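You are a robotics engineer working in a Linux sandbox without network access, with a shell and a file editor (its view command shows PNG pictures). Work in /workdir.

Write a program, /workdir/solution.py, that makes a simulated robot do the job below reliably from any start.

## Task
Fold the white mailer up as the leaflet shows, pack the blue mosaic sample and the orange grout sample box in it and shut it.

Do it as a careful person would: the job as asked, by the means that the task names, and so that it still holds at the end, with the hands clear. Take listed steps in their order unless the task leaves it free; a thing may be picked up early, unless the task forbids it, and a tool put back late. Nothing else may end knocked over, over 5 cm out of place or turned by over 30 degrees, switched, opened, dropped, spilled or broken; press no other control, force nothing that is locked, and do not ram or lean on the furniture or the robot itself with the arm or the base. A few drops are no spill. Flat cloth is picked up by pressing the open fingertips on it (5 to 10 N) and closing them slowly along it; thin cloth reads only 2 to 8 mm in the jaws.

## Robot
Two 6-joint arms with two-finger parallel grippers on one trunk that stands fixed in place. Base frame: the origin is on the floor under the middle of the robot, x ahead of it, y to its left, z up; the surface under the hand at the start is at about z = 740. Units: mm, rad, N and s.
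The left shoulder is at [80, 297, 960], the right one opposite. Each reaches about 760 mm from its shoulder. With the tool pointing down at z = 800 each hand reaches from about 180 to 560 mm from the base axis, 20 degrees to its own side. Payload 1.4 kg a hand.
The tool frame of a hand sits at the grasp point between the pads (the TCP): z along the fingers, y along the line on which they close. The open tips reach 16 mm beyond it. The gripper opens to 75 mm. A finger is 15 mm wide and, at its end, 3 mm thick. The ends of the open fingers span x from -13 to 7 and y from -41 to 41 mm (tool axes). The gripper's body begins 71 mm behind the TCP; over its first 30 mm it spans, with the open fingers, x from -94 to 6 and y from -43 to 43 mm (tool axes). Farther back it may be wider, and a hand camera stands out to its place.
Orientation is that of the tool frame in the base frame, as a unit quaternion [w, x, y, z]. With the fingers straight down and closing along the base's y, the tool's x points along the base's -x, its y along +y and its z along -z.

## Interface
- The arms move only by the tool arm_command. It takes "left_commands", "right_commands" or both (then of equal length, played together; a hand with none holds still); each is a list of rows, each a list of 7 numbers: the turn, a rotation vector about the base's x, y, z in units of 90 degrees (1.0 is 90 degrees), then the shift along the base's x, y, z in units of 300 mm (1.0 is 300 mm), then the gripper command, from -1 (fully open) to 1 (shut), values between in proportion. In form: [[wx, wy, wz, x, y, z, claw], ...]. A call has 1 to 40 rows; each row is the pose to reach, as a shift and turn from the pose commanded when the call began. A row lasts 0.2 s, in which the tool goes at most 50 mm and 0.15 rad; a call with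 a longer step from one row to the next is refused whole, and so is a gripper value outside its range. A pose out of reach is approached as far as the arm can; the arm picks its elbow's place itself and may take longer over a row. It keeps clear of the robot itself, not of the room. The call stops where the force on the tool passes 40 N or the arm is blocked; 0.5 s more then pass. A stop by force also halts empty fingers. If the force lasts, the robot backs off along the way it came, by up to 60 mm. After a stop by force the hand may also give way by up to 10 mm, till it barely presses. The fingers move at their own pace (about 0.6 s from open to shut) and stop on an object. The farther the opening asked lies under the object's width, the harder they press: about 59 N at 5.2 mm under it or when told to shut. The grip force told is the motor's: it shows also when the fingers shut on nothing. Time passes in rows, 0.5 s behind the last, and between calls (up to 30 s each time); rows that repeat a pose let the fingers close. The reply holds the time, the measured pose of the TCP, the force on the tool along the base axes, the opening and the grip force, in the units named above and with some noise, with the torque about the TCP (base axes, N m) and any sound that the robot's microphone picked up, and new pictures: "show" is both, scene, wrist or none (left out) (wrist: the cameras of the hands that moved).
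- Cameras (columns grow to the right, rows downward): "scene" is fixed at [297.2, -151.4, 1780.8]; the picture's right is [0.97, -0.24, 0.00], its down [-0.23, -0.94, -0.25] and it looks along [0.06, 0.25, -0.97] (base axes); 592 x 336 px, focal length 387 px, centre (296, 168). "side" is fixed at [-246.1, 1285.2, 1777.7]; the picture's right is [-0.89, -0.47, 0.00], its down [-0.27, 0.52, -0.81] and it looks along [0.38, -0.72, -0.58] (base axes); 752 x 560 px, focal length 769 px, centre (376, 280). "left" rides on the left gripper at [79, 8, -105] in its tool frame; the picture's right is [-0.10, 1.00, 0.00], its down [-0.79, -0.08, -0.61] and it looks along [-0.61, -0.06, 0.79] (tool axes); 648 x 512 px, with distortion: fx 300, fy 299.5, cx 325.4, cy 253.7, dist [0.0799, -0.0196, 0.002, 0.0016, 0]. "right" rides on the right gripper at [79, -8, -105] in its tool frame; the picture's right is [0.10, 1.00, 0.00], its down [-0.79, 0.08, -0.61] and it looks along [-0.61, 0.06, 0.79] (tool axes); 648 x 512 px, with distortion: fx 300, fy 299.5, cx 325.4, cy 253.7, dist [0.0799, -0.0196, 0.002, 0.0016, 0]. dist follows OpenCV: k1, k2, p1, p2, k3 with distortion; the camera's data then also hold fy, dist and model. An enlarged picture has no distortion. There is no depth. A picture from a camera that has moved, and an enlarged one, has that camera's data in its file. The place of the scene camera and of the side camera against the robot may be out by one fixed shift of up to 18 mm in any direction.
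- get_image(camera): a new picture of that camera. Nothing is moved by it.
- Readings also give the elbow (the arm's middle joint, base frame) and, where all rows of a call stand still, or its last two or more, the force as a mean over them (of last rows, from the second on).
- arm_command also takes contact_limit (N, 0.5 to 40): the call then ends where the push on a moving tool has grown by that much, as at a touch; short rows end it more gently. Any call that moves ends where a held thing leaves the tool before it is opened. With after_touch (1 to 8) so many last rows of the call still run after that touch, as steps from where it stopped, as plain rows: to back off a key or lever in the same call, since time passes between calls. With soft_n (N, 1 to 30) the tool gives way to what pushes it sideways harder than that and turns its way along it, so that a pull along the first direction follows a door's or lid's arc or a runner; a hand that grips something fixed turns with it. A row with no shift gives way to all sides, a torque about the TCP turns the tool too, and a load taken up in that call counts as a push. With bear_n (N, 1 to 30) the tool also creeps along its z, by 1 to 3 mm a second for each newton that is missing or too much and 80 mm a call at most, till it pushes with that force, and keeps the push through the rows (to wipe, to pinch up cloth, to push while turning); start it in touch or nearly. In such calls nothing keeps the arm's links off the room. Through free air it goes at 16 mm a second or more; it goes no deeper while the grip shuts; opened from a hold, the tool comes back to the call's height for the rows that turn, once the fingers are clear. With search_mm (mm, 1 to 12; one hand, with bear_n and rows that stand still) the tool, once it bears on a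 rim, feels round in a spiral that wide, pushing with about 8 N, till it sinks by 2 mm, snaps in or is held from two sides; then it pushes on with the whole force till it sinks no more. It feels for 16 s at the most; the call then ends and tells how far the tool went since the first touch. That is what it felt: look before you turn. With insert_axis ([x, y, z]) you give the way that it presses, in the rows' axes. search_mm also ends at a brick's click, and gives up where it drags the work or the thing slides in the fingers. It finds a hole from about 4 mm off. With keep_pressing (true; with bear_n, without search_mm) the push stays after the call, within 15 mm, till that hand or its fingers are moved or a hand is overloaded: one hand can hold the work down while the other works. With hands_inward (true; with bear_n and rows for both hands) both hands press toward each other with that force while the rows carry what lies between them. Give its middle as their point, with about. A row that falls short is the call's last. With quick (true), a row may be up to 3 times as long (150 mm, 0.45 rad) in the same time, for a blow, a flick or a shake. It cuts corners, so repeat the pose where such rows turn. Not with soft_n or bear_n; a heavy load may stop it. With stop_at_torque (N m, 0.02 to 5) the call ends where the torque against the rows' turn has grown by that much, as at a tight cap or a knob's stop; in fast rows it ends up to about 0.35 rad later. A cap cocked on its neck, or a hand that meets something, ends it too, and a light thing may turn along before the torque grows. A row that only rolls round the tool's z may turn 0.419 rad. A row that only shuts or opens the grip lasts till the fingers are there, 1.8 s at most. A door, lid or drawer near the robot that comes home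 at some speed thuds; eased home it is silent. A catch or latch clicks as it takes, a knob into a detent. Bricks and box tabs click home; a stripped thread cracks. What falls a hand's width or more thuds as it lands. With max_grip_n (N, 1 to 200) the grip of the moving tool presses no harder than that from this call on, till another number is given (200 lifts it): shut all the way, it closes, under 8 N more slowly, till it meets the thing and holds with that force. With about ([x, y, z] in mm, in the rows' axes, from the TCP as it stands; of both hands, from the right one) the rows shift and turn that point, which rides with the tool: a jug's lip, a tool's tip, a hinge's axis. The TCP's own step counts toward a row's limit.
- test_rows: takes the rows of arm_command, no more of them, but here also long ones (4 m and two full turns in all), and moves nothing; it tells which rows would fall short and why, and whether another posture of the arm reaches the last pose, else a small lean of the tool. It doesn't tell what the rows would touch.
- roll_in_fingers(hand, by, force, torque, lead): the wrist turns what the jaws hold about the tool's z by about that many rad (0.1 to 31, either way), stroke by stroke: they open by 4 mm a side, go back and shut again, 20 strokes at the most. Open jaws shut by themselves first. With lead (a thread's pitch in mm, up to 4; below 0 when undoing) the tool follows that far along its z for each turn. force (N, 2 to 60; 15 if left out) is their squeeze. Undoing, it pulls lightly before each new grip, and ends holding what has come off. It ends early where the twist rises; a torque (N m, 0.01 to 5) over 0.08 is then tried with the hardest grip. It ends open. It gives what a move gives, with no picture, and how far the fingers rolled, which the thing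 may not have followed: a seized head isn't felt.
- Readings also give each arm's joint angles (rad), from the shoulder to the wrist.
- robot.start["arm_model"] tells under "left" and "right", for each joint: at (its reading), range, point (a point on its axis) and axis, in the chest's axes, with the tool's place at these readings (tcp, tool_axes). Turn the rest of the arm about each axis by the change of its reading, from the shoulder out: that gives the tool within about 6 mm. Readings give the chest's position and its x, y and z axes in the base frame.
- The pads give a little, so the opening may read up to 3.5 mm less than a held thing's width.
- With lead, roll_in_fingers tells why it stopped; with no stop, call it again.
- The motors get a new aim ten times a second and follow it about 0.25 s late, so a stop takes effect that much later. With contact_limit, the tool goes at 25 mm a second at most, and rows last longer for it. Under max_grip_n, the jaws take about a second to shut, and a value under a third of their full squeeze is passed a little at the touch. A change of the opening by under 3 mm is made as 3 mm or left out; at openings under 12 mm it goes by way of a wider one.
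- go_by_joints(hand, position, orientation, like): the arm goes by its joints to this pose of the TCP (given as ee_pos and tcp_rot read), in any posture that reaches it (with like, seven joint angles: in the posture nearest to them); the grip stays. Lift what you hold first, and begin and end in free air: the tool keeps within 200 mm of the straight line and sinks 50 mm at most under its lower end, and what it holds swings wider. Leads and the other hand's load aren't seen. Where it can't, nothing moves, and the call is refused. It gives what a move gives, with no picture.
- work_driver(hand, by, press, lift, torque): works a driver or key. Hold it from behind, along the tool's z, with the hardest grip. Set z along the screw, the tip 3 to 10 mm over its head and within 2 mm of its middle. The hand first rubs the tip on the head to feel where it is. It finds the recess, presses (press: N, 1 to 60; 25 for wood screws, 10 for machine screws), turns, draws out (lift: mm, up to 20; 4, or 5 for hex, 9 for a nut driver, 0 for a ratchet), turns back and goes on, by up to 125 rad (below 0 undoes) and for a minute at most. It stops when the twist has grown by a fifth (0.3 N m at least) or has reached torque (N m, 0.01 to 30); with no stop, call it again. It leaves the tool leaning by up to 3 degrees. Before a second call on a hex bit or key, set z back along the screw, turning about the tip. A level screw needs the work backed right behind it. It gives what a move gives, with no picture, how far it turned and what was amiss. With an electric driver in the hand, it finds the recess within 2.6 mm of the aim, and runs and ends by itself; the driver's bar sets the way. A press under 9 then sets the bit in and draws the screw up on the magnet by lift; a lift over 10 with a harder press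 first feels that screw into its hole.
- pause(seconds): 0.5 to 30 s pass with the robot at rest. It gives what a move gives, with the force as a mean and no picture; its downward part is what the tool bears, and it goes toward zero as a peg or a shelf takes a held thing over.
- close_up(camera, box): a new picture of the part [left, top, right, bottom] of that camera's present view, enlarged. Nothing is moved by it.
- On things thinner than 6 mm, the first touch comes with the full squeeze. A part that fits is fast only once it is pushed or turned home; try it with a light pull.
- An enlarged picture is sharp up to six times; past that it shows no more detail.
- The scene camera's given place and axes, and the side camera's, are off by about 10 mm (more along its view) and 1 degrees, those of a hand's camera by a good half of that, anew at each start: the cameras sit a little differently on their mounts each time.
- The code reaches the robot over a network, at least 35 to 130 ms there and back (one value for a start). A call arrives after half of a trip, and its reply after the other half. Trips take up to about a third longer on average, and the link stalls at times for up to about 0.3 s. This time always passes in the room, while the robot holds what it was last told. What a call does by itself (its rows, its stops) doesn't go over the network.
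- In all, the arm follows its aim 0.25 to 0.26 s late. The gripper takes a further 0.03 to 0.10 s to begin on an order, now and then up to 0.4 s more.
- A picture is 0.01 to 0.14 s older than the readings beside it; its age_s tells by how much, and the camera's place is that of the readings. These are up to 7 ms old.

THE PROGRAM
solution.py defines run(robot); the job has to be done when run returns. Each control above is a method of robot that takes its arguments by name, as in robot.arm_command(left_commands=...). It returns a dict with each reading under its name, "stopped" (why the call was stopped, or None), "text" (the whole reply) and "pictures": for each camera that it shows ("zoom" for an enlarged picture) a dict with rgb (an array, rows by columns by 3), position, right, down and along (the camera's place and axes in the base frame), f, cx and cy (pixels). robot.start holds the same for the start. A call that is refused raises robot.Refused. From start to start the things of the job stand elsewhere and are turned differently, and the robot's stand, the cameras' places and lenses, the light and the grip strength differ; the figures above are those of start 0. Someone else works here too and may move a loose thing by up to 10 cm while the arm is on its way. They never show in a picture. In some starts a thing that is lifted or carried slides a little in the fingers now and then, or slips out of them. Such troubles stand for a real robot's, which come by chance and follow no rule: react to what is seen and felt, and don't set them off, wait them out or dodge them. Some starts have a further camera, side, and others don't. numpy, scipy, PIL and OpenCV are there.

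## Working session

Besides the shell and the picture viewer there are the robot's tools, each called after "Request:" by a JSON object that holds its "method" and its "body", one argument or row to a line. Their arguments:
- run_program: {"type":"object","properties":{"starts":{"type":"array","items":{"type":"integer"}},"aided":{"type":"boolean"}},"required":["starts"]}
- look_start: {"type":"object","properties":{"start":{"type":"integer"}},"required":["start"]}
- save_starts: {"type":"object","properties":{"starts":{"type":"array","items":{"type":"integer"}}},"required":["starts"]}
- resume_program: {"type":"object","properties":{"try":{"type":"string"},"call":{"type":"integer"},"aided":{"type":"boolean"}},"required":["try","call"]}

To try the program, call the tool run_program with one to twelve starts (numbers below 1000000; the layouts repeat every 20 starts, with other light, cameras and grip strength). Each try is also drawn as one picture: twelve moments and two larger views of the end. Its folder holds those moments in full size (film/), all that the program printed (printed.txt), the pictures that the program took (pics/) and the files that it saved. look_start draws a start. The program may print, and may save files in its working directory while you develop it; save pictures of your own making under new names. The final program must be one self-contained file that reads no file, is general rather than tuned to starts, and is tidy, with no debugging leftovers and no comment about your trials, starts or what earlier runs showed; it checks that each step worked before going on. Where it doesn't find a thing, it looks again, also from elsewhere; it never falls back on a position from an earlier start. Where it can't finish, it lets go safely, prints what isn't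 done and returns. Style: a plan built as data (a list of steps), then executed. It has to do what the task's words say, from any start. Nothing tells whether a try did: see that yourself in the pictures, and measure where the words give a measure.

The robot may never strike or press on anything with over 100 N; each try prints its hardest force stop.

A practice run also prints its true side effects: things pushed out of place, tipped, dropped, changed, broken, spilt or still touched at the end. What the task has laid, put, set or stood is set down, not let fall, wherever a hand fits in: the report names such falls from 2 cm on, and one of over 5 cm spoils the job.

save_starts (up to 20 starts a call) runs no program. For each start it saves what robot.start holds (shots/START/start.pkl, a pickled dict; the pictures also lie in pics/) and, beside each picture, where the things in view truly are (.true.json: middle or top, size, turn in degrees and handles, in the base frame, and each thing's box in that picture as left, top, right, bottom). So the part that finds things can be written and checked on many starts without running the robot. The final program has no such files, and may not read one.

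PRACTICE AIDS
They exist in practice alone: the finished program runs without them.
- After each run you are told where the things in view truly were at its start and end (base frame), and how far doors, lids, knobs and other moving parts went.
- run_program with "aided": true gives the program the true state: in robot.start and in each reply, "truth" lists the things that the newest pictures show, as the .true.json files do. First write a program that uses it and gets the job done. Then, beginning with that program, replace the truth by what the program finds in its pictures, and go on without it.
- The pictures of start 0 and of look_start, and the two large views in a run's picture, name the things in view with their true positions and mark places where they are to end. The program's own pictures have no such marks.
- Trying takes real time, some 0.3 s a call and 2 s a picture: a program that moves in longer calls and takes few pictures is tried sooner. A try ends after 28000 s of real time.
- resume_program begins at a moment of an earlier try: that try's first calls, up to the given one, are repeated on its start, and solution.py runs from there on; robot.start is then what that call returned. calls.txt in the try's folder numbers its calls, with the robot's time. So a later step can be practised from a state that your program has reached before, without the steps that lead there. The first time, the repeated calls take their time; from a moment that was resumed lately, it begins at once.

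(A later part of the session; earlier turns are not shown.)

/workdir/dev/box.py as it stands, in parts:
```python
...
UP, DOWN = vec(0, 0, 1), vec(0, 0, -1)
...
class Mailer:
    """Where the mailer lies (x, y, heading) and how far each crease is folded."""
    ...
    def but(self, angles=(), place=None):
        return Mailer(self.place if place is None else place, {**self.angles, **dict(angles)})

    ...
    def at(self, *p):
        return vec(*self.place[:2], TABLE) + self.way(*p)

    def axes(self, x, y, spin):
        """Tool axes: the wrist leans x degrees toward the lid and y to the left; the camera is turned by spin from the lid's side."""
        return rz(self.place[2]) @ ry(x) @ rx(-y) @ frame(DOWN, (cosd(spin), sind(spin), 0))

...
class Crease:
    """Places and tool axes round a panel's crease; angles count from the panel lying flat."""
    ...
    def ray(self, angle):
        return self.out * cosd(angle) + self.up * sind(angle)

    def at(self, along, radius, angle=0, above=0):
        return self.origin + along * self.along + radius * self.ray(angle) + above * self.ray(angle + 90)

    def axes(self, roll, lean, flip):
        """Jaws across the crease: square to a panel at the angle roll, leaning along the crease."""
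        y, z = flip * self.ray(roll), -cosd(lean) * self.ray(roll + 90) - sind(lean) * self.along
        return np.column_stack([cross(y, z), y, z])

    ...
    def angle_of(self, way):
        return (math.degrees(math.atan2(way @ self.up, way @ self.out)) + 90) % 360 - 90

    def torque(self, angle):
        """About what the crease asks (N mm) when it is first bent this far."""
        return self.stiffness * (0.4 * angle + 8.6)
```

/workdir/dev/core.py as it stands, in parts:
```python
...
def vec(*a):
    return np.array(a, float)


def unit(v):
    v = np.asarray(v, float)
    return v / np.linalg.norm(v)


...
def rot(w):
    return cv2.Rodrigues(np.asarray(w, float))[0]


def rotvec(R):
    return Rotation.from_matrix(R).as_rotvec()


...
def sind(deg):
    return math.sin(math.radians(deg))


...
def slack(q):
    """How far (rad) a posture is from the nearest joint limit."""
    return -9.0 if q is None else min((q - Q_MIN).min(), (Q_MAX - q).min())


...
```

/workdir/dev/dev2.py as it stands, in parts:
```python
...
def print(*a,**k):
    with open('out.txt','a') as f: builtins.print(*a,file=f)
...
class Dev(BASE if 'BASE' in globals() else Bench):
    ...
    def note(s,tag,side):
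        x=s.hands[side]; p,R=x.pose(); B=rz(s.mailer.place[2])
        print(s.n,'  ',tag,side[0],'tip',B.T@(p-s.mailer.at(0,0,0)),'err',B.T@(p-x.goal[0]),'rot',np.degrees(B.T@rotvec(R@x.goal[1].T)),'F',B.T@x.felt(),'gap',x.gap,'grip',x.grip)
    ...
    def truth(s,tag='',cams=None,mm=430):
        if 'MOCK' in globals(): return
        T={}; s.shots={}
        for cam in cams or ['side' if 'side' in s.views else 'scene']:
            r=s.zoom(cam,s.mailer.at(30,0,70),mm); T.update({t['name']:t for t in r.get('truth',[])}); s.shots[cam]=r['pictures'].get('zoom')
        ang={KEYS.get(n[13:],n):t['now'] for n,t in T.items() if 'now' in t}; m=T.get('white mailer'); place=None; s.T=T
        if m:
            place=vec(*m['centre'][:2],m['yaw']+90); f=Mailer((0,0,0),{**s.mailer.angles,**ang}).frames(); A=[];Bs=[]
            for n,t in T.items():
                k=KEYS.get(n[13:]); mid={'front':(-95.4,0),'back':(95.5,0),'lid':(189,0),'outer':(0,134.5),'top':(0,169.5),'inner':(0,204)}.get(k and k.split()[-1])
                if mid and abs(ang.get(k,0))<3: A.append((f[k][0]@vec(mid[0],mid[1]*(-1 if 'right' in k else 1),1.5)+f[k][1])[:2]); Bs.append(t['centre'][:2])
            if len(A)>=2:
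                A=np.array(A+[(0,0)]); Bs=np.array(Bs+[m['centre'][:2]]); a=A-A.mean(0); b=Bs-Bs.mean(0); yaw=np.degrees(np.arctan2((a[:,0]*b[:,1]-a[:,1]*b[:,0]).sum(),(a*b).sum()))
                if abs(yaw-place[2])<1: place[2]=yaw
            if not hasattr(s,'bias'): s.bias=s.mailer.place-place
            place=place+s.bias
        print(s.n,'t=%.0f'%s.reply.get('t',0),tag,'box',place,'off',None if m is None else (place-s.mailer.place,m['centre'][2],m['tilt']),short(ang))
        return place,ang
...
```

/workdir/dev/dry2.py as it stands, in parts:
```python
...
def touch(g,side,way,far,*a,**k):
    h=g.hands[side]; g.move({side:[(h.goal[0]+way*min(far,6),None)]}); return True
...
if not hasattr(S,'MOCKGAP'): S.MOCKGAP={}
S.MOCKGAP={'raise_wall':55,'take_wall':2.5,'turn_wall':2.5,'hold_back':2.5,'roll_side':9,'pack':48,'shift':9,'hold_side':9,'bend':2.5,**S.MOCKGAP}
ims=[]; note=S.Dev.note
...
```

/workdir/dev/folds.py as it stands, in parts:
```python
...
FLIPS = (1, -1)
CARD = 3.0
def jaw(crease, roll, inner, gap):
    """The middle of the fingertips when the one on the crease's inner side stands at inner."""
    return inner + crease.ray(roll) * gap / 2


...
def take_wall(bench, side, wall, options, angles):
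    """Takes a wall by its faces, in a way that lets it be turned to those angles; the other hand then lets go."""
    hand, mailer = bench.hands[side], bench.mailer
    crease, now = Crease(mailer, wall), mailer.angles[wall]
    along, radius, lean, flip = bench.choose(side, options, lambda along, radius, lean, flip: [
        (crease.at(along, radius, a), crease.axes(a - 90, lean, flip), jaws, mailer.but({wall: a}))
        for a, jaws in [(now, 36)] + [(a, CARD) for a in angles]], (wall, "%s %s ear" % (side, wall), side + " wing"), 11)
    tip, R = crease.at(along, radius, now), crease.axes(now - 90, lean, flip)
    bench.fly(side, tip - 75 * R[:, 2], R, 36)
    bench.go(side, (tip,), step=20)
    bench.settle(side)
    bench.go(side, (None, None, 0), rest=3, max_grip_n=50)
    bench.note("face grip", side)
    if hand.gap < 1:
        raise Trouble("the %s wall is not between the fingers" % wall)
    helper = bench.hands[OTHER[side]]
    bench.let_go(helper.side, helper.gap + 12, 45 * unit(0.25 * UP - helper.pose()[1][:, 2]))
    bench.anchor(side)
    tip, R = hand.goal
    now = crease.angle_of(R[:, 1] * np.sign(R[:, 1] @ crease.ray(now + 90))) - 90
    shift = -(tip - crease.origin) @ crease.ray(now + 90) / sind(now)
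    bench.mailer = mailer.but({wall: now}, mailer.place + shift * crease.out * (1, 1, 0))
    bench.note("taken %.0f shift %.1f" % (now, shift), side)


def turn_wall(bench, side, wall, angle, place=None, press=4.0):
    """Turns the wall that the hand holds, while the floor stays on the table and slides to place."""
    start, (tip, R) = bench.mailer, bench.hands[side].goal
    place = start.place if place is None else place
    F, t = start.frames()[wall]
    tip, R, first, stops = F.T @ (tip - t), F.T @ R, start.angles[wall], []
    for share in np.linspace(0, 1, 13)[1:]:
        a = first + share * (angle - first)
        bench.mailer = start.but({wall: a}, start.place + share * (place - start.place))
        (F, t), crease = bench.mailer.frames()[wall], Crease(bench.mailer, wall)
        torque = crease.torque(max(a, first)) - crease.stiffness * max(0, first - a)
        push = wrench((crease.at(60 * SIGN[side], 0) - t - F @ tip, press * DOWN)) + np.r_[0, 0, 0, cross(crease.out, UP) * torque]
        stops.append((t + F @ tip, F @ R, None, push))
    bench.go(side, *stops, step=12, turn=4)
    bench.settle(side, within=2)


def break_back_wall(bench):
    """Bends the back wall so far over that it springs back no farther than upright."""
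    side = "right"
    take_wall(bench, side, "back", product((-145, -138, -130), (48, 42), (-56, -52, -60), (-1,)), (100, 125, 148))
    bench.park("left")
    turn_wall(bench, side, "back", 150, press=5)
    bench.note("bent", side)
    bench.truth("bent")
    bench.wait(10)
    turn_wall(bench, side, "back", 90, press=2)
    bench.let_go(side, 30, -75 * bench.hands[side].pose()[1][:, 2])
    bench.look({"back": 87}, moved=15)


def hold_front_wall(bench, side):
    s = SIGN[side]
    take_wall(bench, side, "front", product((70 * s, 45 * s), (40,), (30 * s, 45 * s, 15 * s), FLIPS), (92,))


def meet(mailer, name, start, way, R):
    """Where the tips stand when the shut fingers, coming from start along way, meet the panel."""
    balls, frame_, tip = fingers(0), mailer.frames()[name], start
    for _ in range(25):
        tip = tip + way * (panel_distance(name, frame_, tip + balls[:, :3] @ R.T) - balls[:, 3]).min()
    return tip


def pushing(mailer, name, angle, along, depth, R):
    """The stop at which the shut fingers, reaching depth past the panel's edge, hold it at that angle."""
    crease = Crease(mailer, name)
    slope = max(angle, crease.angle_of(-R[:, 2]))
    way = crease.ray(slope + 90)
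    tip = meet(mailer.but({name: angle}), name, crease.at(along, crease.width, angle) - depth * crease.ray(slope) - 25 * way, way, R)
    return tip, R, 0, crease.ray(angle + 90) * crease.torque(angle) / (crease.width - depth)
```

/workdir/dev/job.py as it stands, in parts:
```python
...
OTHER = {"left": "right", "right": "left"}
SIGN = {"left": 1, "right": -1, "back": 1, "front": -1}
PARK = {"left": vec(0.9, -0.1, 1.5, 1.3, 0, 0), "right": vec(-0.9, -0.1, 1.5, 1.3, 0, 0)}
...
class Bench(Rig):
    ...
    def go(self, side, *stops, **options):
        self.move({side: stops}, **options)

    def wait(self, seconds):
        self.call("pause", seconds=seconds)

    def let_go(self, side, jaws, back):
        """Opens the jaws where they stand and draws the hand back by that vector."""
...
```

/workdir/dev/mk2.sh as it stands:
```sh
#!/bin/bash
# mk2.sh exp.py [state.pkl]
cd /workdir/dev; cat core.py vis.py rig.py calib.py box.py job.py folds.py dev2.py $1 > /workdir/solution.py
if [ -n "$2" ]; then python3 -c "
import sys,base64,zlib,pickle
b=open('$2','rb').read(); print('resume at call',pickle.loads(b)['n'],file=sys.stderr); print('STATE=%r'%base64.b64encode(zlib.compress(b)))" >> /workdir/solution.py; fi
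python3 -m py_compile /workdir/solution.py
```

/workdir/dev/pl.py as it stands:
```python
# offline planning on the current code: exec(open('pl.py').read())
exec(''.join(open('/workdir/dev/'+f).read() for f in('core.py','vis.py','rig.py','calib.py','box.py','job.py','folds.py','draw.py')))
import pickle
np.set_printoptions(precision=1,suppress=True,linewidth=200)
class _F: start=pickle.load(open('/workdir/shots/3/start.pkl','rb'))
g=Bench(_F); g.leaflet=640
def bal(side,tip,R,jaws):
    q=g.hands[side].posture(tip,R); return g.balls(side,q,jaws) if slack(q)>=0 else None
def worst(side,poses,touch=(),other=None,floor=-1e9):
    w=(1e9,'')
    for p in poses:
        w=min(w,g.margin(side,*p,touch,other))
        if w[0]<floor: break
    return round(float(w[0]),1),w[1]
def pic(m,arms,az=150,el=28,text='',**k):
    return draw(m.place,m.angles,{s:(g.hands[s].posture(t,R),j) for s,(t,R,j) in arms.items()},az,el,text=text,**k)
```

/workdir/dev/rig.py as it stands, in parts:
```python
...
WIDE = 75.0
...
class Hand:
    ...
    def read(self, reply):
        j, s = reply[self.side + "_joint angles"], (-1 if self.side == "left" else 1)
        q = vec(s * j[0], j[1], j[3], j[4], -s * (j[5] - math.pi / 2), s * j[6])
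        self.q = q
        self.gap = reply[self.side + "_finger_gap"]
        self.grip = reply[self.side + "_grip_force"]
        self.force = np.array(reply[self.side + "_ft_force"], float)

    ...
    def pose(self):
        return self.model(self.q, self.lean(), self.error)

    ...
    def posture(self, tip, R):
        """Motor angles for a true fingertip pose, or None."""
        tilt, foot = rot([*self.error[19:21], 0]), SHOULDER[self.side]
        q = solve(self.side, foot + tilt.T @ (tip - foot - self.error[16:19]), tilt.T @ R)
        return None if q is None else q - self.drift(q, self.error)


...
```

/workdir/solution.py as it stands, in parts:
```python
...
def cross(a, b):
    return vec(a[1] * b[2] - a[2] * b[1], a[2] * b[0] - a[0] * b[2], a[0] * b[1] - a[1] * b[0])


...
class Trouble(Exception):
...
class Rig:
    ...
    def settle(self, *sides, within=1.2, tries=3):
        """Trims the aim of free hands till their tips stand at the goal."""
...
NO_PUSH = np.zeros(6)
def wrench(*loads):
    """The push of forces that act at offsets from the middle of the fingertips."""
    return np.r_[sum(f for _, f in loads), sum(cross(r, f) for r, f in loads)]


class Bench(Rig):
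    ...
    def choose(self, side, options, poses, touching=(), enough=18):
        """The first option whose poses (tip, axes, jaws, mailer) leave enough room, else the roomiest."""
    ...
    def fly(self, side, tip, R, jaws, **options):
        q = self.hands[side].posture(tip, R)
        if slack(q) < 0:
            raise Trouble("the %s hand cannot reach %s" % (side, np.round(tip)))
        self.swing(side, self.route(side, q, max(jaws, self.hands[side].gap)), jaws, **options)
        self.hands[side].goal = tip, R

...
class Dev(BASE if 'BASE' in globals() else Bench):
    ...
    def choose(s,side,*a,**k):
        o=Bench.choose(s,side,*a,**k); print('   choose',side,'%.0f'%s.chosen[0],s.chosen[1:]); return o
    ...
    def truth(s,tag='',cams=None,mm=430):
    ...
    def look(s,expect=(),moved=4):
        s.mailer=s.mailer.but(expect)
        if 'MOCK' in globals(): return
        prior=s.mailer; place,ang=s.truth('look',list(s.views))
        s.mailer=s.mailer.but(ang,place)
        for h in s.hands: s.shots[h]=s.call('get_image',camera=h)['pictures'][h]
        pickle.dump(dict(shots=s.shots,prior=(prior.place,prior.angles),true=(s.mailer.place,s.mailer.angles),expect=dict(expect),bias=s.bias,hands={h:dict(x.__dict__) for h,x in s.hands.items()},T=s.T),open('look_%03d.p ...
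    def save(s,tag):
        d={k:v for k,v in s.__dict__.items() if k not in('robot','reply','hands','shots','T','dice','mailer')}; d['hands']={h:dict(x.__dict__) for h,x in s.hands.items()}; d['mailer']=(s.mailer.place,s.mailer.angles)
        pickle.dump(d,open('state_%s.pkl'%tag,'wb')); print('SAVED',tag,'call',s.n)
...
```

View /tmp/m.png

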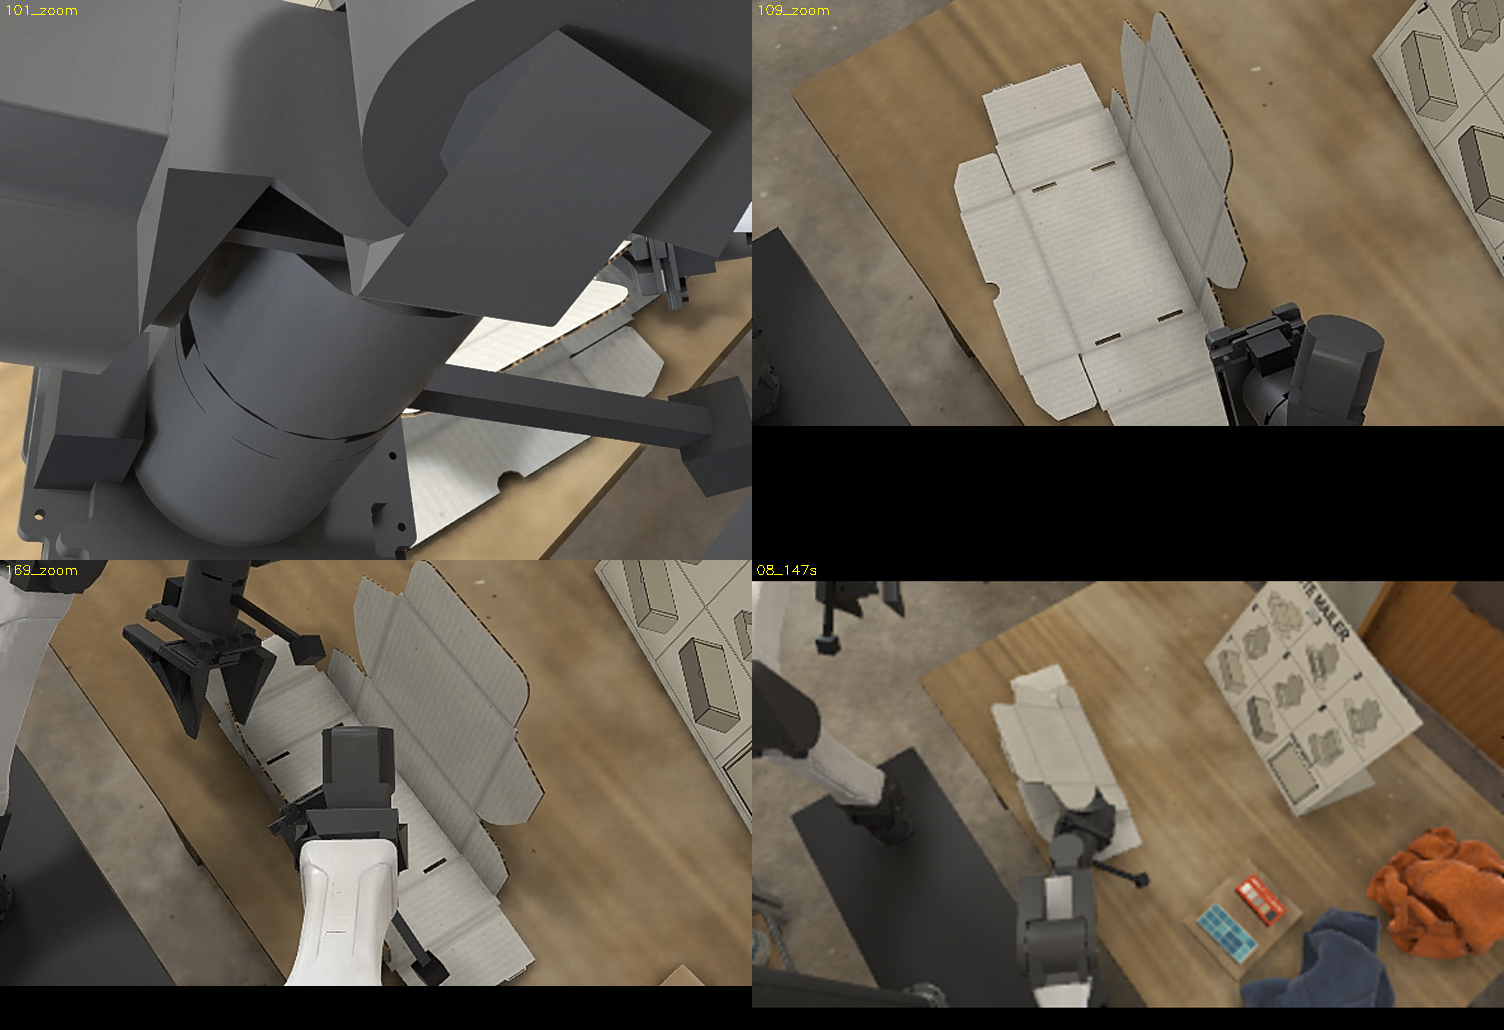

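```bash
cd /workdir/dev
python3 - <<'E'
s=open('folds.py').read()
a=s.index('    helper = bench.hands[OTHER[side]]'); b=s.index('def turn_wall')
s=s[:a]+'''    tip, R = hand.goal = hand.pose()
    now = crease.angle_of(R[:, 1] * np.sign(R[:, 1] @ crease.ray(now + 90))) - 90
    shift = -(tip - crease.origin) @ crease.ray(now + 90) / sind(now)
    bench.mailer = mailer.but({wall: now}, mailer.place + shift * crease.out * (1, 1, 0))
    bench.go(side, (tip, R, None, 3 * DOWN))
    helper = bench.hands[OTHER[side]]
    bench.let_go(helper.side, min(helper.gap + 20, WIDE), 50 * unit(0.25 * UP - helper.pose()[1][:, 2]))
    bench.note("taken %.0f shift %.1f" % (now, shift), side)


'''+s[b:]
s=s.replace('''turn_wall(bench, side, "back", 150, press=5)''','''turn_wall(bench, side, "back", 141, press=5)''').replace("(100, 125, 148))","(100, 125, 141))").replace("bench.wait(10)","bench.wait(15)")
a=s.index('def pushing')
s=s[:a]+'''def pushing(mailer, name, along, depth, R):
    """Where the shut fingers, reaching depth past the panel's edge, hold it as it stands, and how they push."""
    crease, angle = Crease(mailer, name), mailer.angles[name]
    slope = angle + max(0, (crease.angle_of(-R[:, 2]) - angle + 180) % 360 - 180)
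    way = crease.ray(slope + 90)
    tip = meet(mailer, name, crease.at(along, crease.width, angle) - depth * crease.ray(slope) - 25 * way, way, R)
    return tip, crease.ray(angle + 90) * crease.torque(angle) / (crease.width - depth)


def blend(R0, R1, share):
    return rot(share * rotvec(R1 @ R0.T)) @ R0
'''
open('folds.py','w').write(s)
E
cat > /tmp/a.py <<'E'
exec(open('/workdir/dev/pl.py').read())
g.leaflet=590; g.board=vec(380,-114,772)
ROLL=[(20,7,7,-52,0),(40,13,12,-52,0),(60,19,18,-48,25),(78,26,25,-45,54),(88,38,38,-43,54),(90,50,50,-38,50),(90,62,62,-22,42),(90,72,72,0,32),(90,88,88,0,10)]
for side,places in(('left',[(400,230,0),(380,200,0),(420,230,0),(400,230,10)]),('right',[(400,240,0),(380,240,15),(400,240,15),(380,240,30),(360,260,30)])):
 s=SIGN[side]
 for place in places:
  m=Mailer(place,{'back':82,'front':90}); c=Crease(m,'front')
  H=max((worst(OTHER[side],[(c.at(-s*al,40,90),c.axes(0,-s*le,fl),3,m)],('front',)),al,le,fl) for al,le,fl in product((70,),(30,),FLIPS))
  o=bal(OTHER[side],c.at(-s*70,40,90),c.axes(0,-s*30,H[3]),3); print(side,place,'holder',H)
  for wall in('front','back'):
    name='%s %s ear'%(side,wall); res=[]; al=32*SIGN[wall]+64*SIGN[wall]
    for a0,a1 in product(product((-20,0,15),(20,35,50),(180,135,90,-135)),product((-30,-15,0),(15,35,50),(180,135,90,-135))):
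      if abs((a0[2]-a1[2]+180)%360-180)>90: continue
      R0,R1=[m.axes(x,s*y,s*sp) for x,y,sp in(a0,a1)]
      if min(slack(g.hands[side].posture(m.at(0,s*120,35),R)) for R in(R0,R1))<0.05: continue
      def P():
        for t in(0,1,.5):
          mm=m.but({name:-5+115*t,'%s front ear'%side:62 if wall=='back' else -5+115*t}); R=blend(R0,R1,t); yield pushing(mm,name,al,16,R)[0],R,0,mm
      res.append((worst(side,P(),(name,),o,max([r[0][0] for r in res]+[0])-4),a0,a1))
    print('  ',wall,*sorted(res,reverse=True)[:3])
  m=m.but({side+' front ear':88,side+' back ear':88}); c=Crease(m,side+' outer'); res=[]
  for X,lean,flip in product((0,-15,-30),(-10,-18,-26,-34),FLIPS):
    def P():
      for o_,t,i,roll,gap in ROLL:
        mm=m.but({side+' outer':o_,side+' top':t,side+' inner':i}); R=c.axes(roll,lean,flip)
        yield jaw(c,roll,pushing(mm,side+' inner',X,30,R)[0],gap),R,gap,mm
    res.append((worst(side,P(),[side+' '+n for n in('outer','top','inner')],o),X,lean,flip))
  print('   roll',*sorted(res,reverse=True)[:4])
E
time python3 /tmp/a.py
```

```text
left (400, 230, 0) holder ((13.4, 'right front ear'), 70, 30, 1)
   front ((36.1, 'left back ear'), (15, 20, -135), (-15, 35, -135)) ((36.1, 'left back ear'), (0, 50, 135), (-15, 35, -135)) ((36.1, 'left back ear'), (0, 35, 135), (-15, 35, -135))
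   back ((18.0, 'left wing'), (-20, 50, 180), (-15, 50, -135)) ((18.0, 'left wing'), (-20, 50, -135), (-15, 50, -135)) ((18.0, 'left wing'), (-20, 35, 180), (-15, 50, -135))
   roll ((0.8, 'left front ear'), 0, -18, 1) ((-3.0, 'left front ear'), 0, -26, 1) ((-3.5, 'left front ear'), 0, -34, 1) ((-8.4, 'left front ear'), -15, -10, 1)
left (380, 200, 0) holder ((13.6, 'right front ear'), 70, 30, 1)
   front ((36.1, 'left back ear'), (15, 20, -135), (-15, 35, -135)) ((36.1, 'left back ear'), (0, 50, 135), (-15, 35, -135)) ((36.1, 'left back ear'), (0, 35, 135), (-15, 35, -135))
   back ((18.0, 'left wing'), (0, 35, -135), (-15, 50, -135)) ((18.0, 'left wing'), (-20, 50, 180), (-15, 50, -135)) ((18.0, 'left wing'), (-20, 50, -135), (-15, 50, -135))
   roll ((0.8, 'left front ear'), 0, -18, 1) ((-2.9, 'left front ear'), 0, -26, 1) ((-3.4, 'left front ear'), 0, -34, 1) ((-8.4, 'left front ear'), -15, -10, 1)
left (420, 230, 0) holder ((13.2, 'right front ear'), 70, 30, 1)
   front ((36.0, 'left back ear'), (15, 20, -135), (-15, 35, -135)) ((36.0, 'left back ear'), (0, 35, 180), (-15, 35, -135)) ((36.0, 'left back ear'), (0, 35, 135), (-15, 35, -135))
   back ((18.1, 'left wing'), (-20, 50, 180), (-15, 50, -135)) ((18.1, 'left wing'), (-20, 35, 180), (-15, 50, -135)) ((18.1, 'left wing'), (-20, 35, -135), (-15, 50, -135))
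   roll ((0.5, 'left front ear'), 0, -18, 1) ((-3.1, 'left front ear'), 0, -26, 1) ((-3.6, 'left front ear'), 0, -34, 1) ((-8.4, 'left front ear'), -15, -10, 1)
left (400, 230, 10) holder ((13.2, 'right front ear'), 70, 30, 1)
   front ((36.2, 'left back ear'), (15, 20, -135), (-15, 35, -135)) ((36.2, 'left back ear'), (0, 35, -135), (-15, 35, -135)) ((36.2, 'left back ear'), (0, 20, -135), (-15, 35, -135))
   back ((18.0, 'left wing'), (0, 50, 180), (-15, 50, -135)) ((18.0, 'left wing'), (0, 50, 135), (-15, 50, -135)) ((18.0, 'left wing'), (0, 35, -135), (-15, 50, -135))
   roll ((0.1, 'left front ear'), 0, -18, 1) ((-3.5, 'left front ear'), 0, -26, 1) ((-3.9, 'left front ear'), 0, -34, 1) ((-8.9, 'left front ear'), -15, -34, 1)
right (400, 240, 0) holder ((13.4, 'left front ear'), 70, 30, -1)
   front ((36.1, 'right back ear'), (15, 20, -135), (-15, 35, -135)) ((36.1, 'right back ear'), (0, 35, 135), (-15, 35, -135)) ((36.1, 'right back ear'), (0, 20, -135), (-15, 35, -135))
   back ((18.1, 'right wing'), (0, 50, 180), (-15, 50, -135)) ((18.1, 'right wing'), (0, 35, -135), (-15, 50, -135)) ((18.1, 'right wing'), (-20, 50, 180), (-15, 50, -135))
   roll ((-3.2, 'right front ear'), 0, -26, -1) ((-3.6, 'right front ear'), 0, -34, -1) ((-8.7, 'right front ear'), -15, -34, -1) ((-8.8, 'right front ear'), -15, -26, -1)
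right (380, 240, 15) holder ((13.9, 'left front ear'), 70, 30, -1)
   front ((35.9, 'right back ear'), (0, 50, 180), (-15, 35, -135)) ((35.9, 'right back ear'), (0, 35, 180), (-15, 35, -135)) ((35.9, 'right back ear'), (0, 35, 135), (-15, 35, -135))
   back ((18.0, 'right wing'), (-20, 50, 180), (-15, 50, -135)) ((18.0, 'right wing'), (-20, 50, -135), (-15, 50, -135)) ((18.0, 'right wing'), (-20, 35, -135), (-15, 50, -135))
   roll ((-2.3, 'right front ear'), 0, -26, -1) ((-3.0, 'right front ear'), 0, -34, -1) ((-8.1, 'right front ear'), -15, -26, -1) ((-8.2, 'right front ear'), -15, -34, -1)
right (400, 240, 15) holder ((13.7, 'left front ear'), 70, 30, -1)
   front ((35.8, 'right back ear'), (0, 50, 180), (-15, 35, -135)) ((35.8, 'right back ear'), (0, 35, 135), (-15, 35, -135)) ((35.8, 'right back ear'), (-20, 35, 180), (-15, 35, -135))
   back ((5.5, 'right wing'), (-20, 50, 135), (-15, 50, -135)) ((5.5, 'right wing'), (-20, 50, 135), (-15, 35, 90)) ((5.5, 'right wing'), (-20, 50, 135), (-30, 50, -135))
   roll ((-2.4, 'right front ear'), 0, -26, -1) ((-3.0, 'right front ear'), 0, -34, -1) ((-8.1, 'right front ear'), -15, -26, -1) ((-8.3, 'right front ear'), -15, -34, -1)
right (380, 240, 30) holder ((14.2, 'left front ear'), 70, 30, -1)
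   front ((35.5, 'reach'), (-20, 35, 180), (-15, 35, -135)) ((35.5, 'reach'), (-20, 35, -135), (-15, 35, -135)) ((35.5, 'reach'), (-20, 20, 180), (-15, 35, -135))
   back ((-200.0, 'reach'), (-20, 50, 180), (-15, 50, 135)) ((-200.0, 'reach'), (-20, 50, 180), (-15, 50, 90)) ((-200.0, 'reach'), (-20, 50, 180), (-15, 50, -135))
   roll ((-1.5, 'right front ear'), 0, -26, -1) ((-2.3, 'right front ear'), 0, -34, -1) ((-7.3, 'right front ear'), -15, -26, -1) ((-7.8, 'right front ear'), -15, -34, -1)
right (360, 260, 30) holder ((8.5, 'trunk'), 70, 30, -1)
   front ((35.7, 'right back ear'), (-20, 35, 180), (-15, 35, -135)) ((35.7, 'right back ear'), (-20, 35, -135), (-15, 35, -135)) ((35.7, 'right back ear'), (-20, 20, 180), (-15, 35, -135))
   back ((-200.0, 'reach'), (-20, 50, 180), (-15, 50, 180)) ((-200.0, 'reach'), (-20, 50, 180), (-15, 50, 135)) ((-200.0, 'reach'), (-20, 50, 180), (-15, 50, 90))
   roll ((-2.3, 'right front ear'), 0, -34, -1) ((-7.4, 'right front ear'), -15, -26, -1) ((-7.7, 'right front ear'), -15, -34, -1) ((-8.9, 'right front ear'), -30, -26, -1)
real	1m4.742s
user	1m4.624s
sys	0m0.064s
```

```bash
cd /workdir/dev; cat >> folds.py <<'E'


def pin(bench, side, force=12.0):
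    """Bears down on the held wall so that the floor stays where it is."""
    hand = bench.hands[side]
    bench.go(side, (hand.goal[0] + 2 * UP, None, None, NO_PUSH))
    bench.touch(side, DOWN, 15, 4)
    bench.go(side, (None, None, None, force * DOWN))
    bench.note("pinned", side)


def fold_ear(bench, side, wall):
    """Pushes an ear in, well past square."""
    mailer, name, s = bench.mailer, "%s %s ear" % (side, wall), SIGN[side]
    angles = np.linspace(mailer.angles.get(name, 0), 110, 10)

    def course(first, last):
        R0, R1 = [mailer.axes(x, s * y, s * spin) for x, y, spin in (first, last)]
        for a in angles:
            stage, R = mailer.but({name: a}), blend(R0, R1, max(a, 0) / 110)
            yield *pushing(stage, name, 96 * SIGN[wall], 16, R), R, stage

    option = bench.choose(side, product([(0, 45, 180), (-20, 45, 180), (-20, 45, 135)], [(-15, 48, 225), (-30, 48, 200)]),
                          lambda *option: [(tip, R, 0, stage) for tip, _, R, stage in list(course(*option))[::3]], (name,), 14)
    stops = [(tip, R, 0, force) for tip, force, R, _ in course(*option)]
    crease, (tip, R, _, _) = Crease(mailer, name), stops[0]
    before = tip - 12 * crease.ray(angles[0] + 90)
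    bench.fly(side, before - 50 * R[:, 2], R, 0)
    bench.go(side, (before,), step=20, rest=0)
    bench.go(side, *stops, step=10, turn=5)
    bench.settle(side, within=2.5, tries=2)
    bench.note("ear", side)
    bench.truth("ear")
    bench.wait(2)
    bench.let_go(side, 0, -75 * stops[-1][1][:, 2])
    bench.look({name: 61})
    if bench.mailer.angles[name] < 45:
        raise Trouble("the %s does not stay in" % name)


ROLL_OVER = [(18, 6, 6, -52, 0), (40, 13, 12, -52, 0), (60, 19, 18, -48, 25), (78, 26, 25, -45, 54), (88, 38, 38, -43, 54),
             (90, 50, 50, -38, 50), (90, 62, 62, -22, 42), (90, 72, 72, 0, 32)]


def roll_side(bench, side):
    """Raises a side's outer wall and rolls the inner wall over the ears till its tabs click into the floor."""
    hand, holder, s = bench.hands[side], bench.hands[OTHER[side]], SIGN[side]
    outer, top, inner, ears = side + " outer", side + " top", side + " inner", (side + " front ear", side + " back ear")
    crease, pivot = Crease(bench.mailer, outer), Crease(bench.mailer, holder.side + " outer")

    def stage(key, lean, flip):
        mailer = bench.mailer.but({outer: key[0], top: key[1], inner: key[2], **dict.fromkeys(ears, 88)})
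        R = crease.axes(key[3], lean, flip)
        point, force = pushing(mailer, inner, 0, 30, R)
        half = crease.ray(key[3]) * key[4] / 2
        lacking = max(0, crease.torque(key[0]) - cross(point - crease.origin, force) @ cross(crease.out, UP))
        return point + half, R, key[4], mailer, wrench((-half, force), (half, crease.ray(key[0] + 90) * lacking / 40))

    option = bench.choose(side, product((-24, -30, -18), FLIPS), lambda *option: [stage(key, *option)[:4] for key in ROLL_OVER],
                          (outer, top, inner, *ears), 12)
    R = crease.axes(ROLL_OVER[0][3], *option)
    tip, axes = holder.goal
    tilts = [rot(cross(crease.out, UP) * math.radians(a)) for a in (4, 8)]
    bench.go(holder.side, *[(pivot.origin + T @ (tip - pivot.origin), T @ axes, None, 1.5 * DOWN) for T in tilts])
    bench.settle(holder.side)
    bench.truth("tilted")
    under = crease.at(0, 100, 0, 10)
    bench.fly(side, under + 50 * crease.out + 25 * UP, R, 0)
    bench.go(side, (under + 40 * crease.out,), (under,), step=15)
    bench.settle(side, within=2)
    bench.go(holder.side, (tip, axes, None, 3 * DOWN))
    pin(bench, holder.side)
    bench.truth("under")
    for first, last in zip(ROLL_OVER, ROLL_OVER[1:]):
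        stages = [stage(key, *option) for key in np.linspace(first, last, 5)[1:]]
        bench.go(side, *[(tip, R, jaws, push) for tip, R, jaws, _, push in stages], step=10, turn=4)
        bench.note("roll %d %d" % last[:2], side)
        bench.truth("roll")
    bench.go(side, (crease.at(0, -3.5, 0, 34), None, 0, 3 * DOWN), step=5, rest=4, max_grip_n=40)
    bench.note("closed", side)
    bench.truth("closed")
    bench.mailer = bench.mailer.but(dict.fromkeys((outer, top, inner, *ears), 90))
E
cat > x1.py <<'E'
def exp(g):
    hold_front_wall(g,'right'); turn_wall(g,'right','front',92,vec(400,235,0)); pin(g,'right'); g.look(); g.save('f')
    fold_ear(g,'left','front'); fold_ear(g,'left','back'); g.save('g')
    roll_side(g,'left'); g.save('h')
    g.let_go('left',40,UP*80); g.look()
E
cat > /tmp/x0.py <<'E'
def exp(g):
    g.mailer=Mailer((410,240,10),{'front':45,'back':80,'left front ear':16})
    hold_front_wall(g,'right'); turn_wall(g,'right','front',92,vec(400,235,0)); pin(g,'right'); g.look(); g.save('f')
    fold_ear(g,'left','front'); fold_ear(g,'left','back'); g.save('g')
    roll_side(g,'left'); g.save('h')
    g.let_go('left',40,UP*80); g.look()
VIEW=(200,12)
E
sed -i "s/'turn_wall':2.5,/'turn_wall':2.5,'pin':2.5,/" dry2.py
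./mk2.sh /tmp/x0.py; sed -i "s/^    g.mailer=Mailer((410,240,10)/    g.park('left'); g.mailer=Mailer((410,240,10)/" ../solution.py; python3 dry2.py -v -d 3
```

```text
   choose right 27 ('trunk', (-70, 40, -45, 1))
!! call 3 platform 15 hands 99
5    face grip r tip [-92.3 -70.   29.7] err [-0.  -0.  -0.1] rot [-0.  0. -0.] F [ 0.3  0.3 -0.4] gap 2.5 grip 50
8    taken 45 shift 0.1 r tip [-92.2 -70.1  29.7] err [-0.  -0.  -0.1] rot [-0.  0. -0.] F [ 0.3  0.3 -0.4] gap 2.5 grip 50
12    pinned r tip [-62.7 -70.1  37.3] err [-0.  -0.1 -0.1] rot [-0.  0.  0.] F [-0.1  0.  -0.1] gap 2.5 grip 50
SAVED f call 12
   choose left 23 ('left back ear', ((0, 45, 180), (-15, 48, 225)))
15    ear l tip [-20.1  90.6  32. ] err [-0. -0.  0.] rot [-0.  0. -0.] F [-0.1 -0.1 -0. ] gap 0 grip 50
   choose left 17 ('left wing', ((-20, 45, 180), (-15, 48, 225)))
21    ear l tip [28.1 88.5 40.3] err [-0. -0.  0.] rot [-0.  0. -0.] F [-0.1 -0.  -0. ] gap 0 grip 50
SAVED g call 24
   choose left 28 ('left wing', (-24, 1))
31    pinned r tip [-62.7 -70.1  33.3] err [-0.  -0.1 -0.1] rot [-0.  0.  0.] F [-0.1  0.  -0.1] gap 2.5 grip 50
32    roll 40 13 l tip [ -0.  172.7  73.3] err [-0. -0.  0.] rot [-0.  0. -0.] F [-0.1 -0.1 -0.1] gap 9 grip 50
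33    roll 60 19 l tip [ -0.  144.8  84.6] err [-0. -0. -0.] rot [-0.  0. -0.] F [-0.1 -0.1 -0.1] gap 25.0 grip 12
34    roll 78 26 l tip [ -0.  117.1  76.9] err [-0. -0. -0.] rot [-0.  0. -0.] F [-0.1 -0.1 -0.1] gap 54.0 grip 12
35    roll 88 38 l tip [-0.  92.6 64.2] err [-0. -0. -0.] rot [-0.  0. -0.] F [-0.1 -0.  -0.1] gap 54.0 grip 12
36    roll 90 50 l tip [-0.  86.4 52.8] err [-0. -0. -0.] rot [-0.  0. -0.] F [-0.1 -0.  -0.1] gap 50.0 grip 12
37    roll 90 62 l tip [-0.1 88.3 46.7] err [-0.1 -0.  -0. ] rot [-0.  0. -0.] F [-0.  -0.  -0.3] gap 42.0 grip 12
38    roll 90 72 l tip [-0.1 90.5 44.6] err [-0.1 -0.  -0. ] rot [-0.  0. -0.] F [ 0.   0.  -0.5] gap 32.0 grip 12
39    closed l tip [-0.1 99.5 35.5] err [-0.1 -0.  -0. ] rot [-0.  0. -0.] F [ 0.   0.  -0.5] gap 9 grip 50
SAVED h call 39
```

View /tmp/m.png

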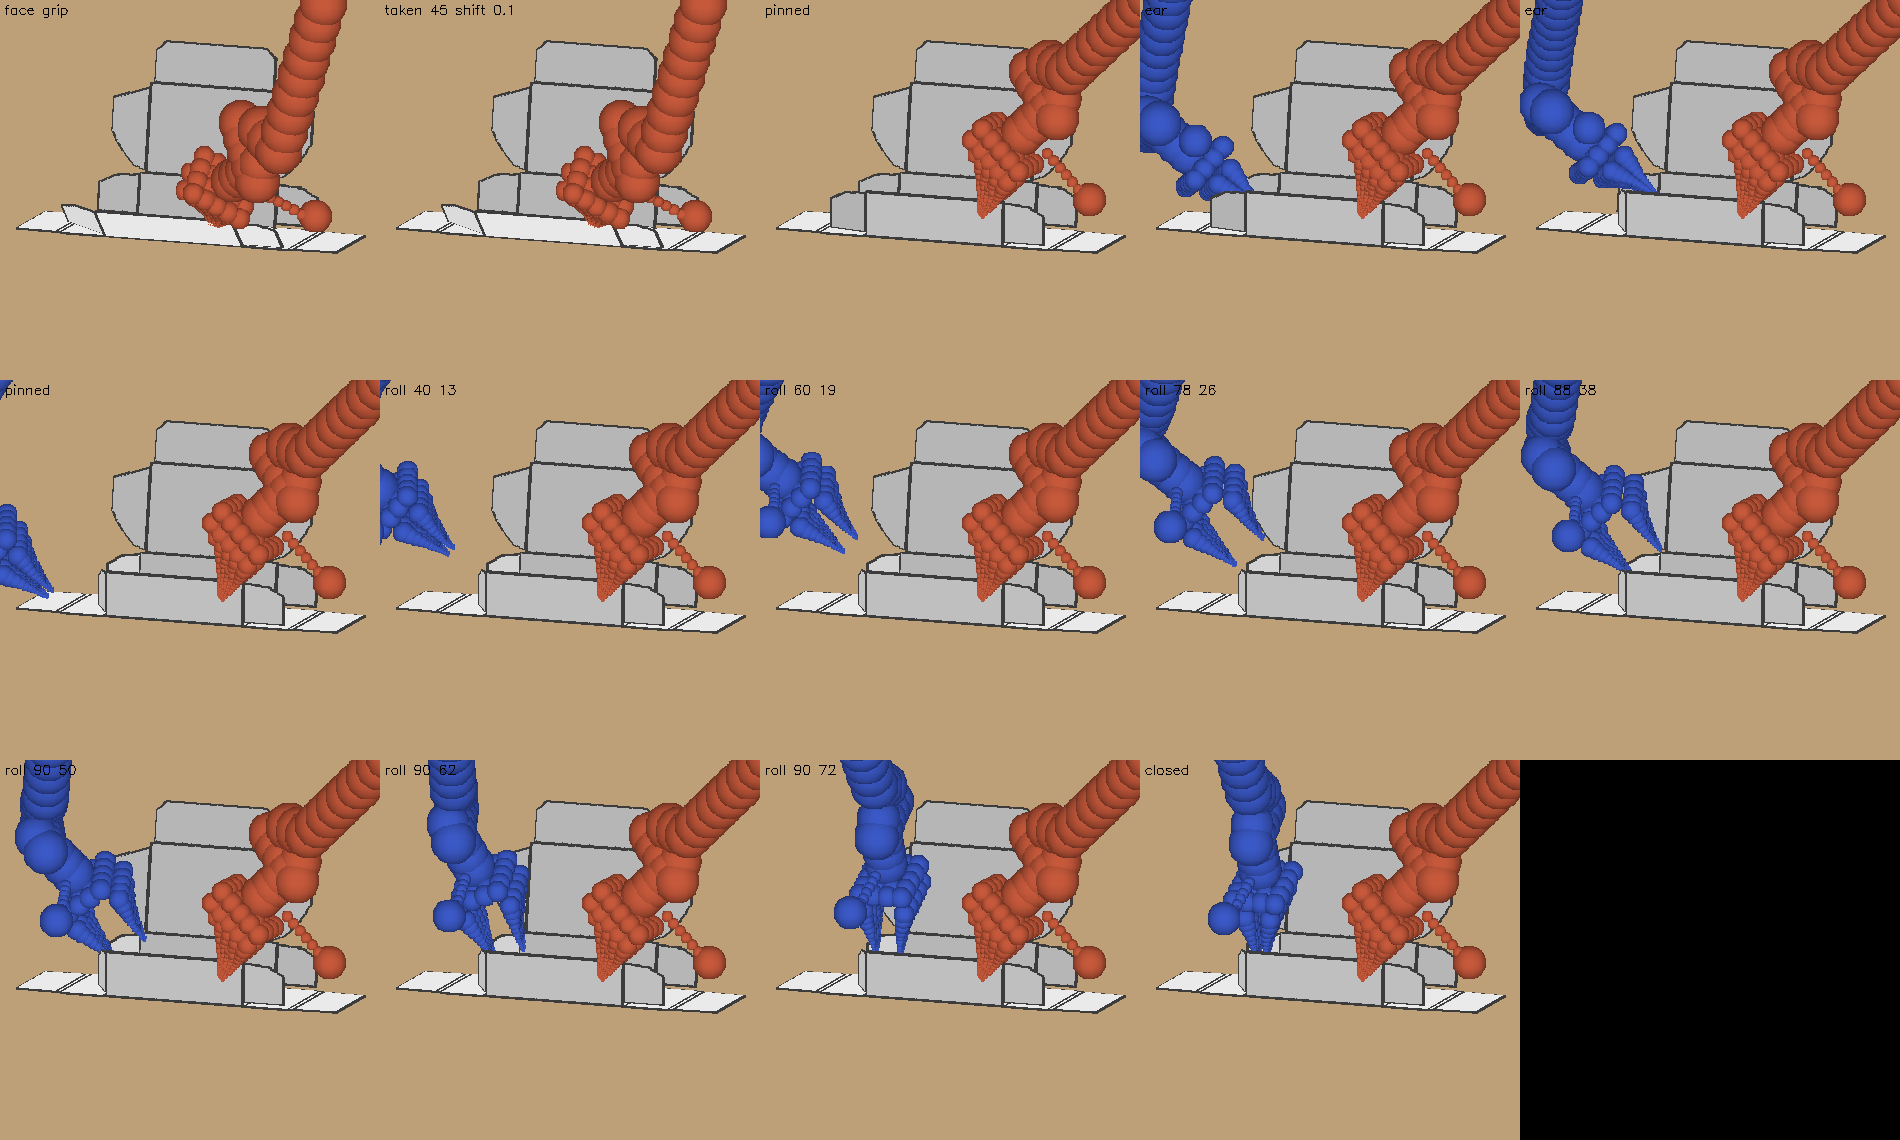

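```bash
cd /workdir/dev; head -2 ../runs/043_start3/calls.txt | cut -c1-150; tail -2 ../runs/043_start3/calls.txt | cut -c1-150
python3 - <<'E'
s=open('folds.py').read()
s=s.replace('''        (crease.at(along, radius, a), crease.axes(a - 90, lean, flip), jaws, mailer.but({wall: a}))
        for a, jaws in [(now, 36)] + [(a, CARD) for a in angles]]''','''        (crease.at(along, radius, a) - back * crease.axes(a - 90, lean, flip)[:, 2], crease.axes(a - 90, lean, flip), jaws, mailer.but({wall: a}))
        for a, jaws, back in [(now, 36, 0), (now, 36, 60)] + [(a, CARD, 0) for a in angles]]''').replace("tip - 75 * R[:, 2], R, 36)","tip - 60 * R[:, 2], R, 36)")
open('folds.py','w').write(s)
s=open('dev2.py').read()
s=s.replace("for cam in cams or ['side' if 'side' in s.views else 'scene']:","for cam in cams or list(s.views):")
open('dev2.py','w').write(s)
E
./mk2.sh x1.py ../runs/043_start3/state_e.pkl
```

```text
1 2.8 s arm_command
2 8.4 s arm_command
143 241.1 s get_image
144 241.1 s get_imageresume at call 131
```

Request:
{"method": "resume_program", "body": {
  "try": "043_start3",
  "call": 131,
  "aided": true
}}

```text
start 3: the program ran to its end; ended at 320 s after 100 calls; force stops 0; side effects: sample mailer front is still touched; picture: runs/044_start3/film.png
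truly, at the start (base frame, mm): white mailer middle [397.0, 145.0, 741.0], turned -91.0 degrees; blue mosaic sample middle [439.0, -185.0, 760.0], turned -83.0 degrees; white mailer inside top [401.0, 145.0, 743.0], turned -91.0 degrees; orange grout sample box middle [528.0, -176.0, 761.0], turned -88.0 degrees; white mailer front wall middle [302.0, 147.0, 741.0], turned to 0.0 degrees (shut 90.0, open 0.0); white mailer left front ear middle [305.0, 275.0, 741.0], turned to -0.0 degrees (shut 90.0, open 0.0); white mailer left outer wall middle [400.0, 280.0, 741.0], turned to 0.0 degrees (shut 90.0, open 0.0); white mailer left wall top middle [400.0, 314.0, 741.0], turned to 0.0 degrees (shut 90.0, open 0.0); white mailer back wall middle [493.0, 143.0, 741.0], turned to -0.0 degrees (shut 90.0, open 0.0); white mailer left back ear middle [494.0, 271.0, 741.0], turned to 0.0 degrees (shut 90.0, open 0.0); white mailer right front ear middle [300.0, 18.0, 741.0], turned to -0.0 degrees (shut 90.0, open 0.0); white mailer left inner wall middle [401.0, 349.0, 741.0], turned to 0.0 degrees (shut 90.0, open 0.0); white mailer right outer wall middle [394.0, 10.0, 741.0], turned to 0.0 degrees (shut 90.0, open 0.0); blue work shorts middle [514.0, -368.0, 772.0], its own corners (two of the hem, then the upper outer ends) [[554.0, -320.0, 741.0], [444.0, -340.0, 741.0], [427.0, -317.0, 766.0], [557.0, -277.0, 745.0]], the middle of its top edge [429.0, -360.0, 785.0], 20% lying open; white mailer right wall top middle [393.0, -25.0, 741.0], turned to 0.0 degrees (shut 90.0, open 0.0); white mailer right back ear middle [489.0, 14.0, 741.0], turned to 0.0 degrees (shut 90.0, open 0.0)
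truly, at the end (base frame, mm): white mailer middle [412.0, 228.0, 742.0], turned -91.0 degrees; blue mosaic sample middle [439.0, -185.0, 760.0], turned -83.0 degrees; white mailer inside top [416.0, 228.0, 743.0], turned -91.0 degrees; orange grout sample box middle [528.0, -176.0, 761.0], turned -88.0 degrees; white mailer right front ear middle [347.0, 101.0, 772.0], turned to 1.1 degrees (shut 90.0, open 0.0); white mailer front wall middle [348.0, 229.0, 773.0], turned to 90.3 degrees (shut 90.0, open 0.0); white mailer right outer wall middle [410.0, 93.0, 742.0], turned to 0.7 degrees (shut 90.0, open 0.0); white mailer left front ear middle [376.0, 342.0, 772.0], turned to 62.2 degrees (shut 90.0, open 0.0); white mailer left back ear middle [461.0, 340.0, 778.0], turned to 64.3 degrees (shut 90.0, open 0.0); white mailer left inner wall middle [415.0, 399.0, 779.0], turned to 0.5 degrees (shut 90.0, open 0.0); white mailer left lid wing middle [512.0, 342.0, 864.0], turned to 0.1 degrees (shut 90.0, open 0.0); white mailer right wall top middle [409.0, 59.0, 742.0], turned to 1.3 degrees (shut 90.0, open 0.0); white mailer left outer wall middle [414.0, 363.0, 742.0], turned to 0.0 degrees (shut 90.0, open 0.0); white mailer left wall top middle [415.0, 395.0, 745.0], turned to 82.7 degrees (shut 90.0, open 0.0); white mailer right inner wall middle [409.0, 24.0, 744.0], turned to 0.0 degrees (shut 90.0, open 0.0); white mailer right back ear middle [482.0, 99.0, 771.0], turned to 0.6 degrees (shut 90.0, open 0.0)
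truly, parts that move: white mailer front wall turns from 90 (shut) to 0 (open) degrees: 0 at the start, 0 to 91.7 on the way, 90.3 at the end; white mailer left front ear turns from 90 (shut) to 0 (open) degrees: -0 at the start, -0 to 115.1 on the way, 62.2 at the end; white mailer left outer wall turns from 90 (shut) to 0 (open) degrees: 0 at the start, 0 to 5.1 on the way, 0 at the end; white mailer left wall top turns from 90 (shut) to 0 (open) degrees: 0 at the start, 0 to 143.2 on the way, 82.7 at the end; white mailer back wall turns from 90 (shut) to 0 (open) degrees: -0 at the start, -0.2 to 139.9 on the way, 74.4 at the end; white mailer left back ear turns from 90 (shut) to 0 (open) degrees: 0 at the start, -9.5 to 114.6 on the way, 64.3 at the end; white mailer right front ear turns from 90 (shut) to 0 (open) degrees: -0 at the start, -0 to 2.9 on the way, 1.1 at the end; white mailer left inner wall turns from 90 (shut) to 0 (open) degrees: 0 at the start, 0 to 14.4 on the way, 0.5 at the end
```

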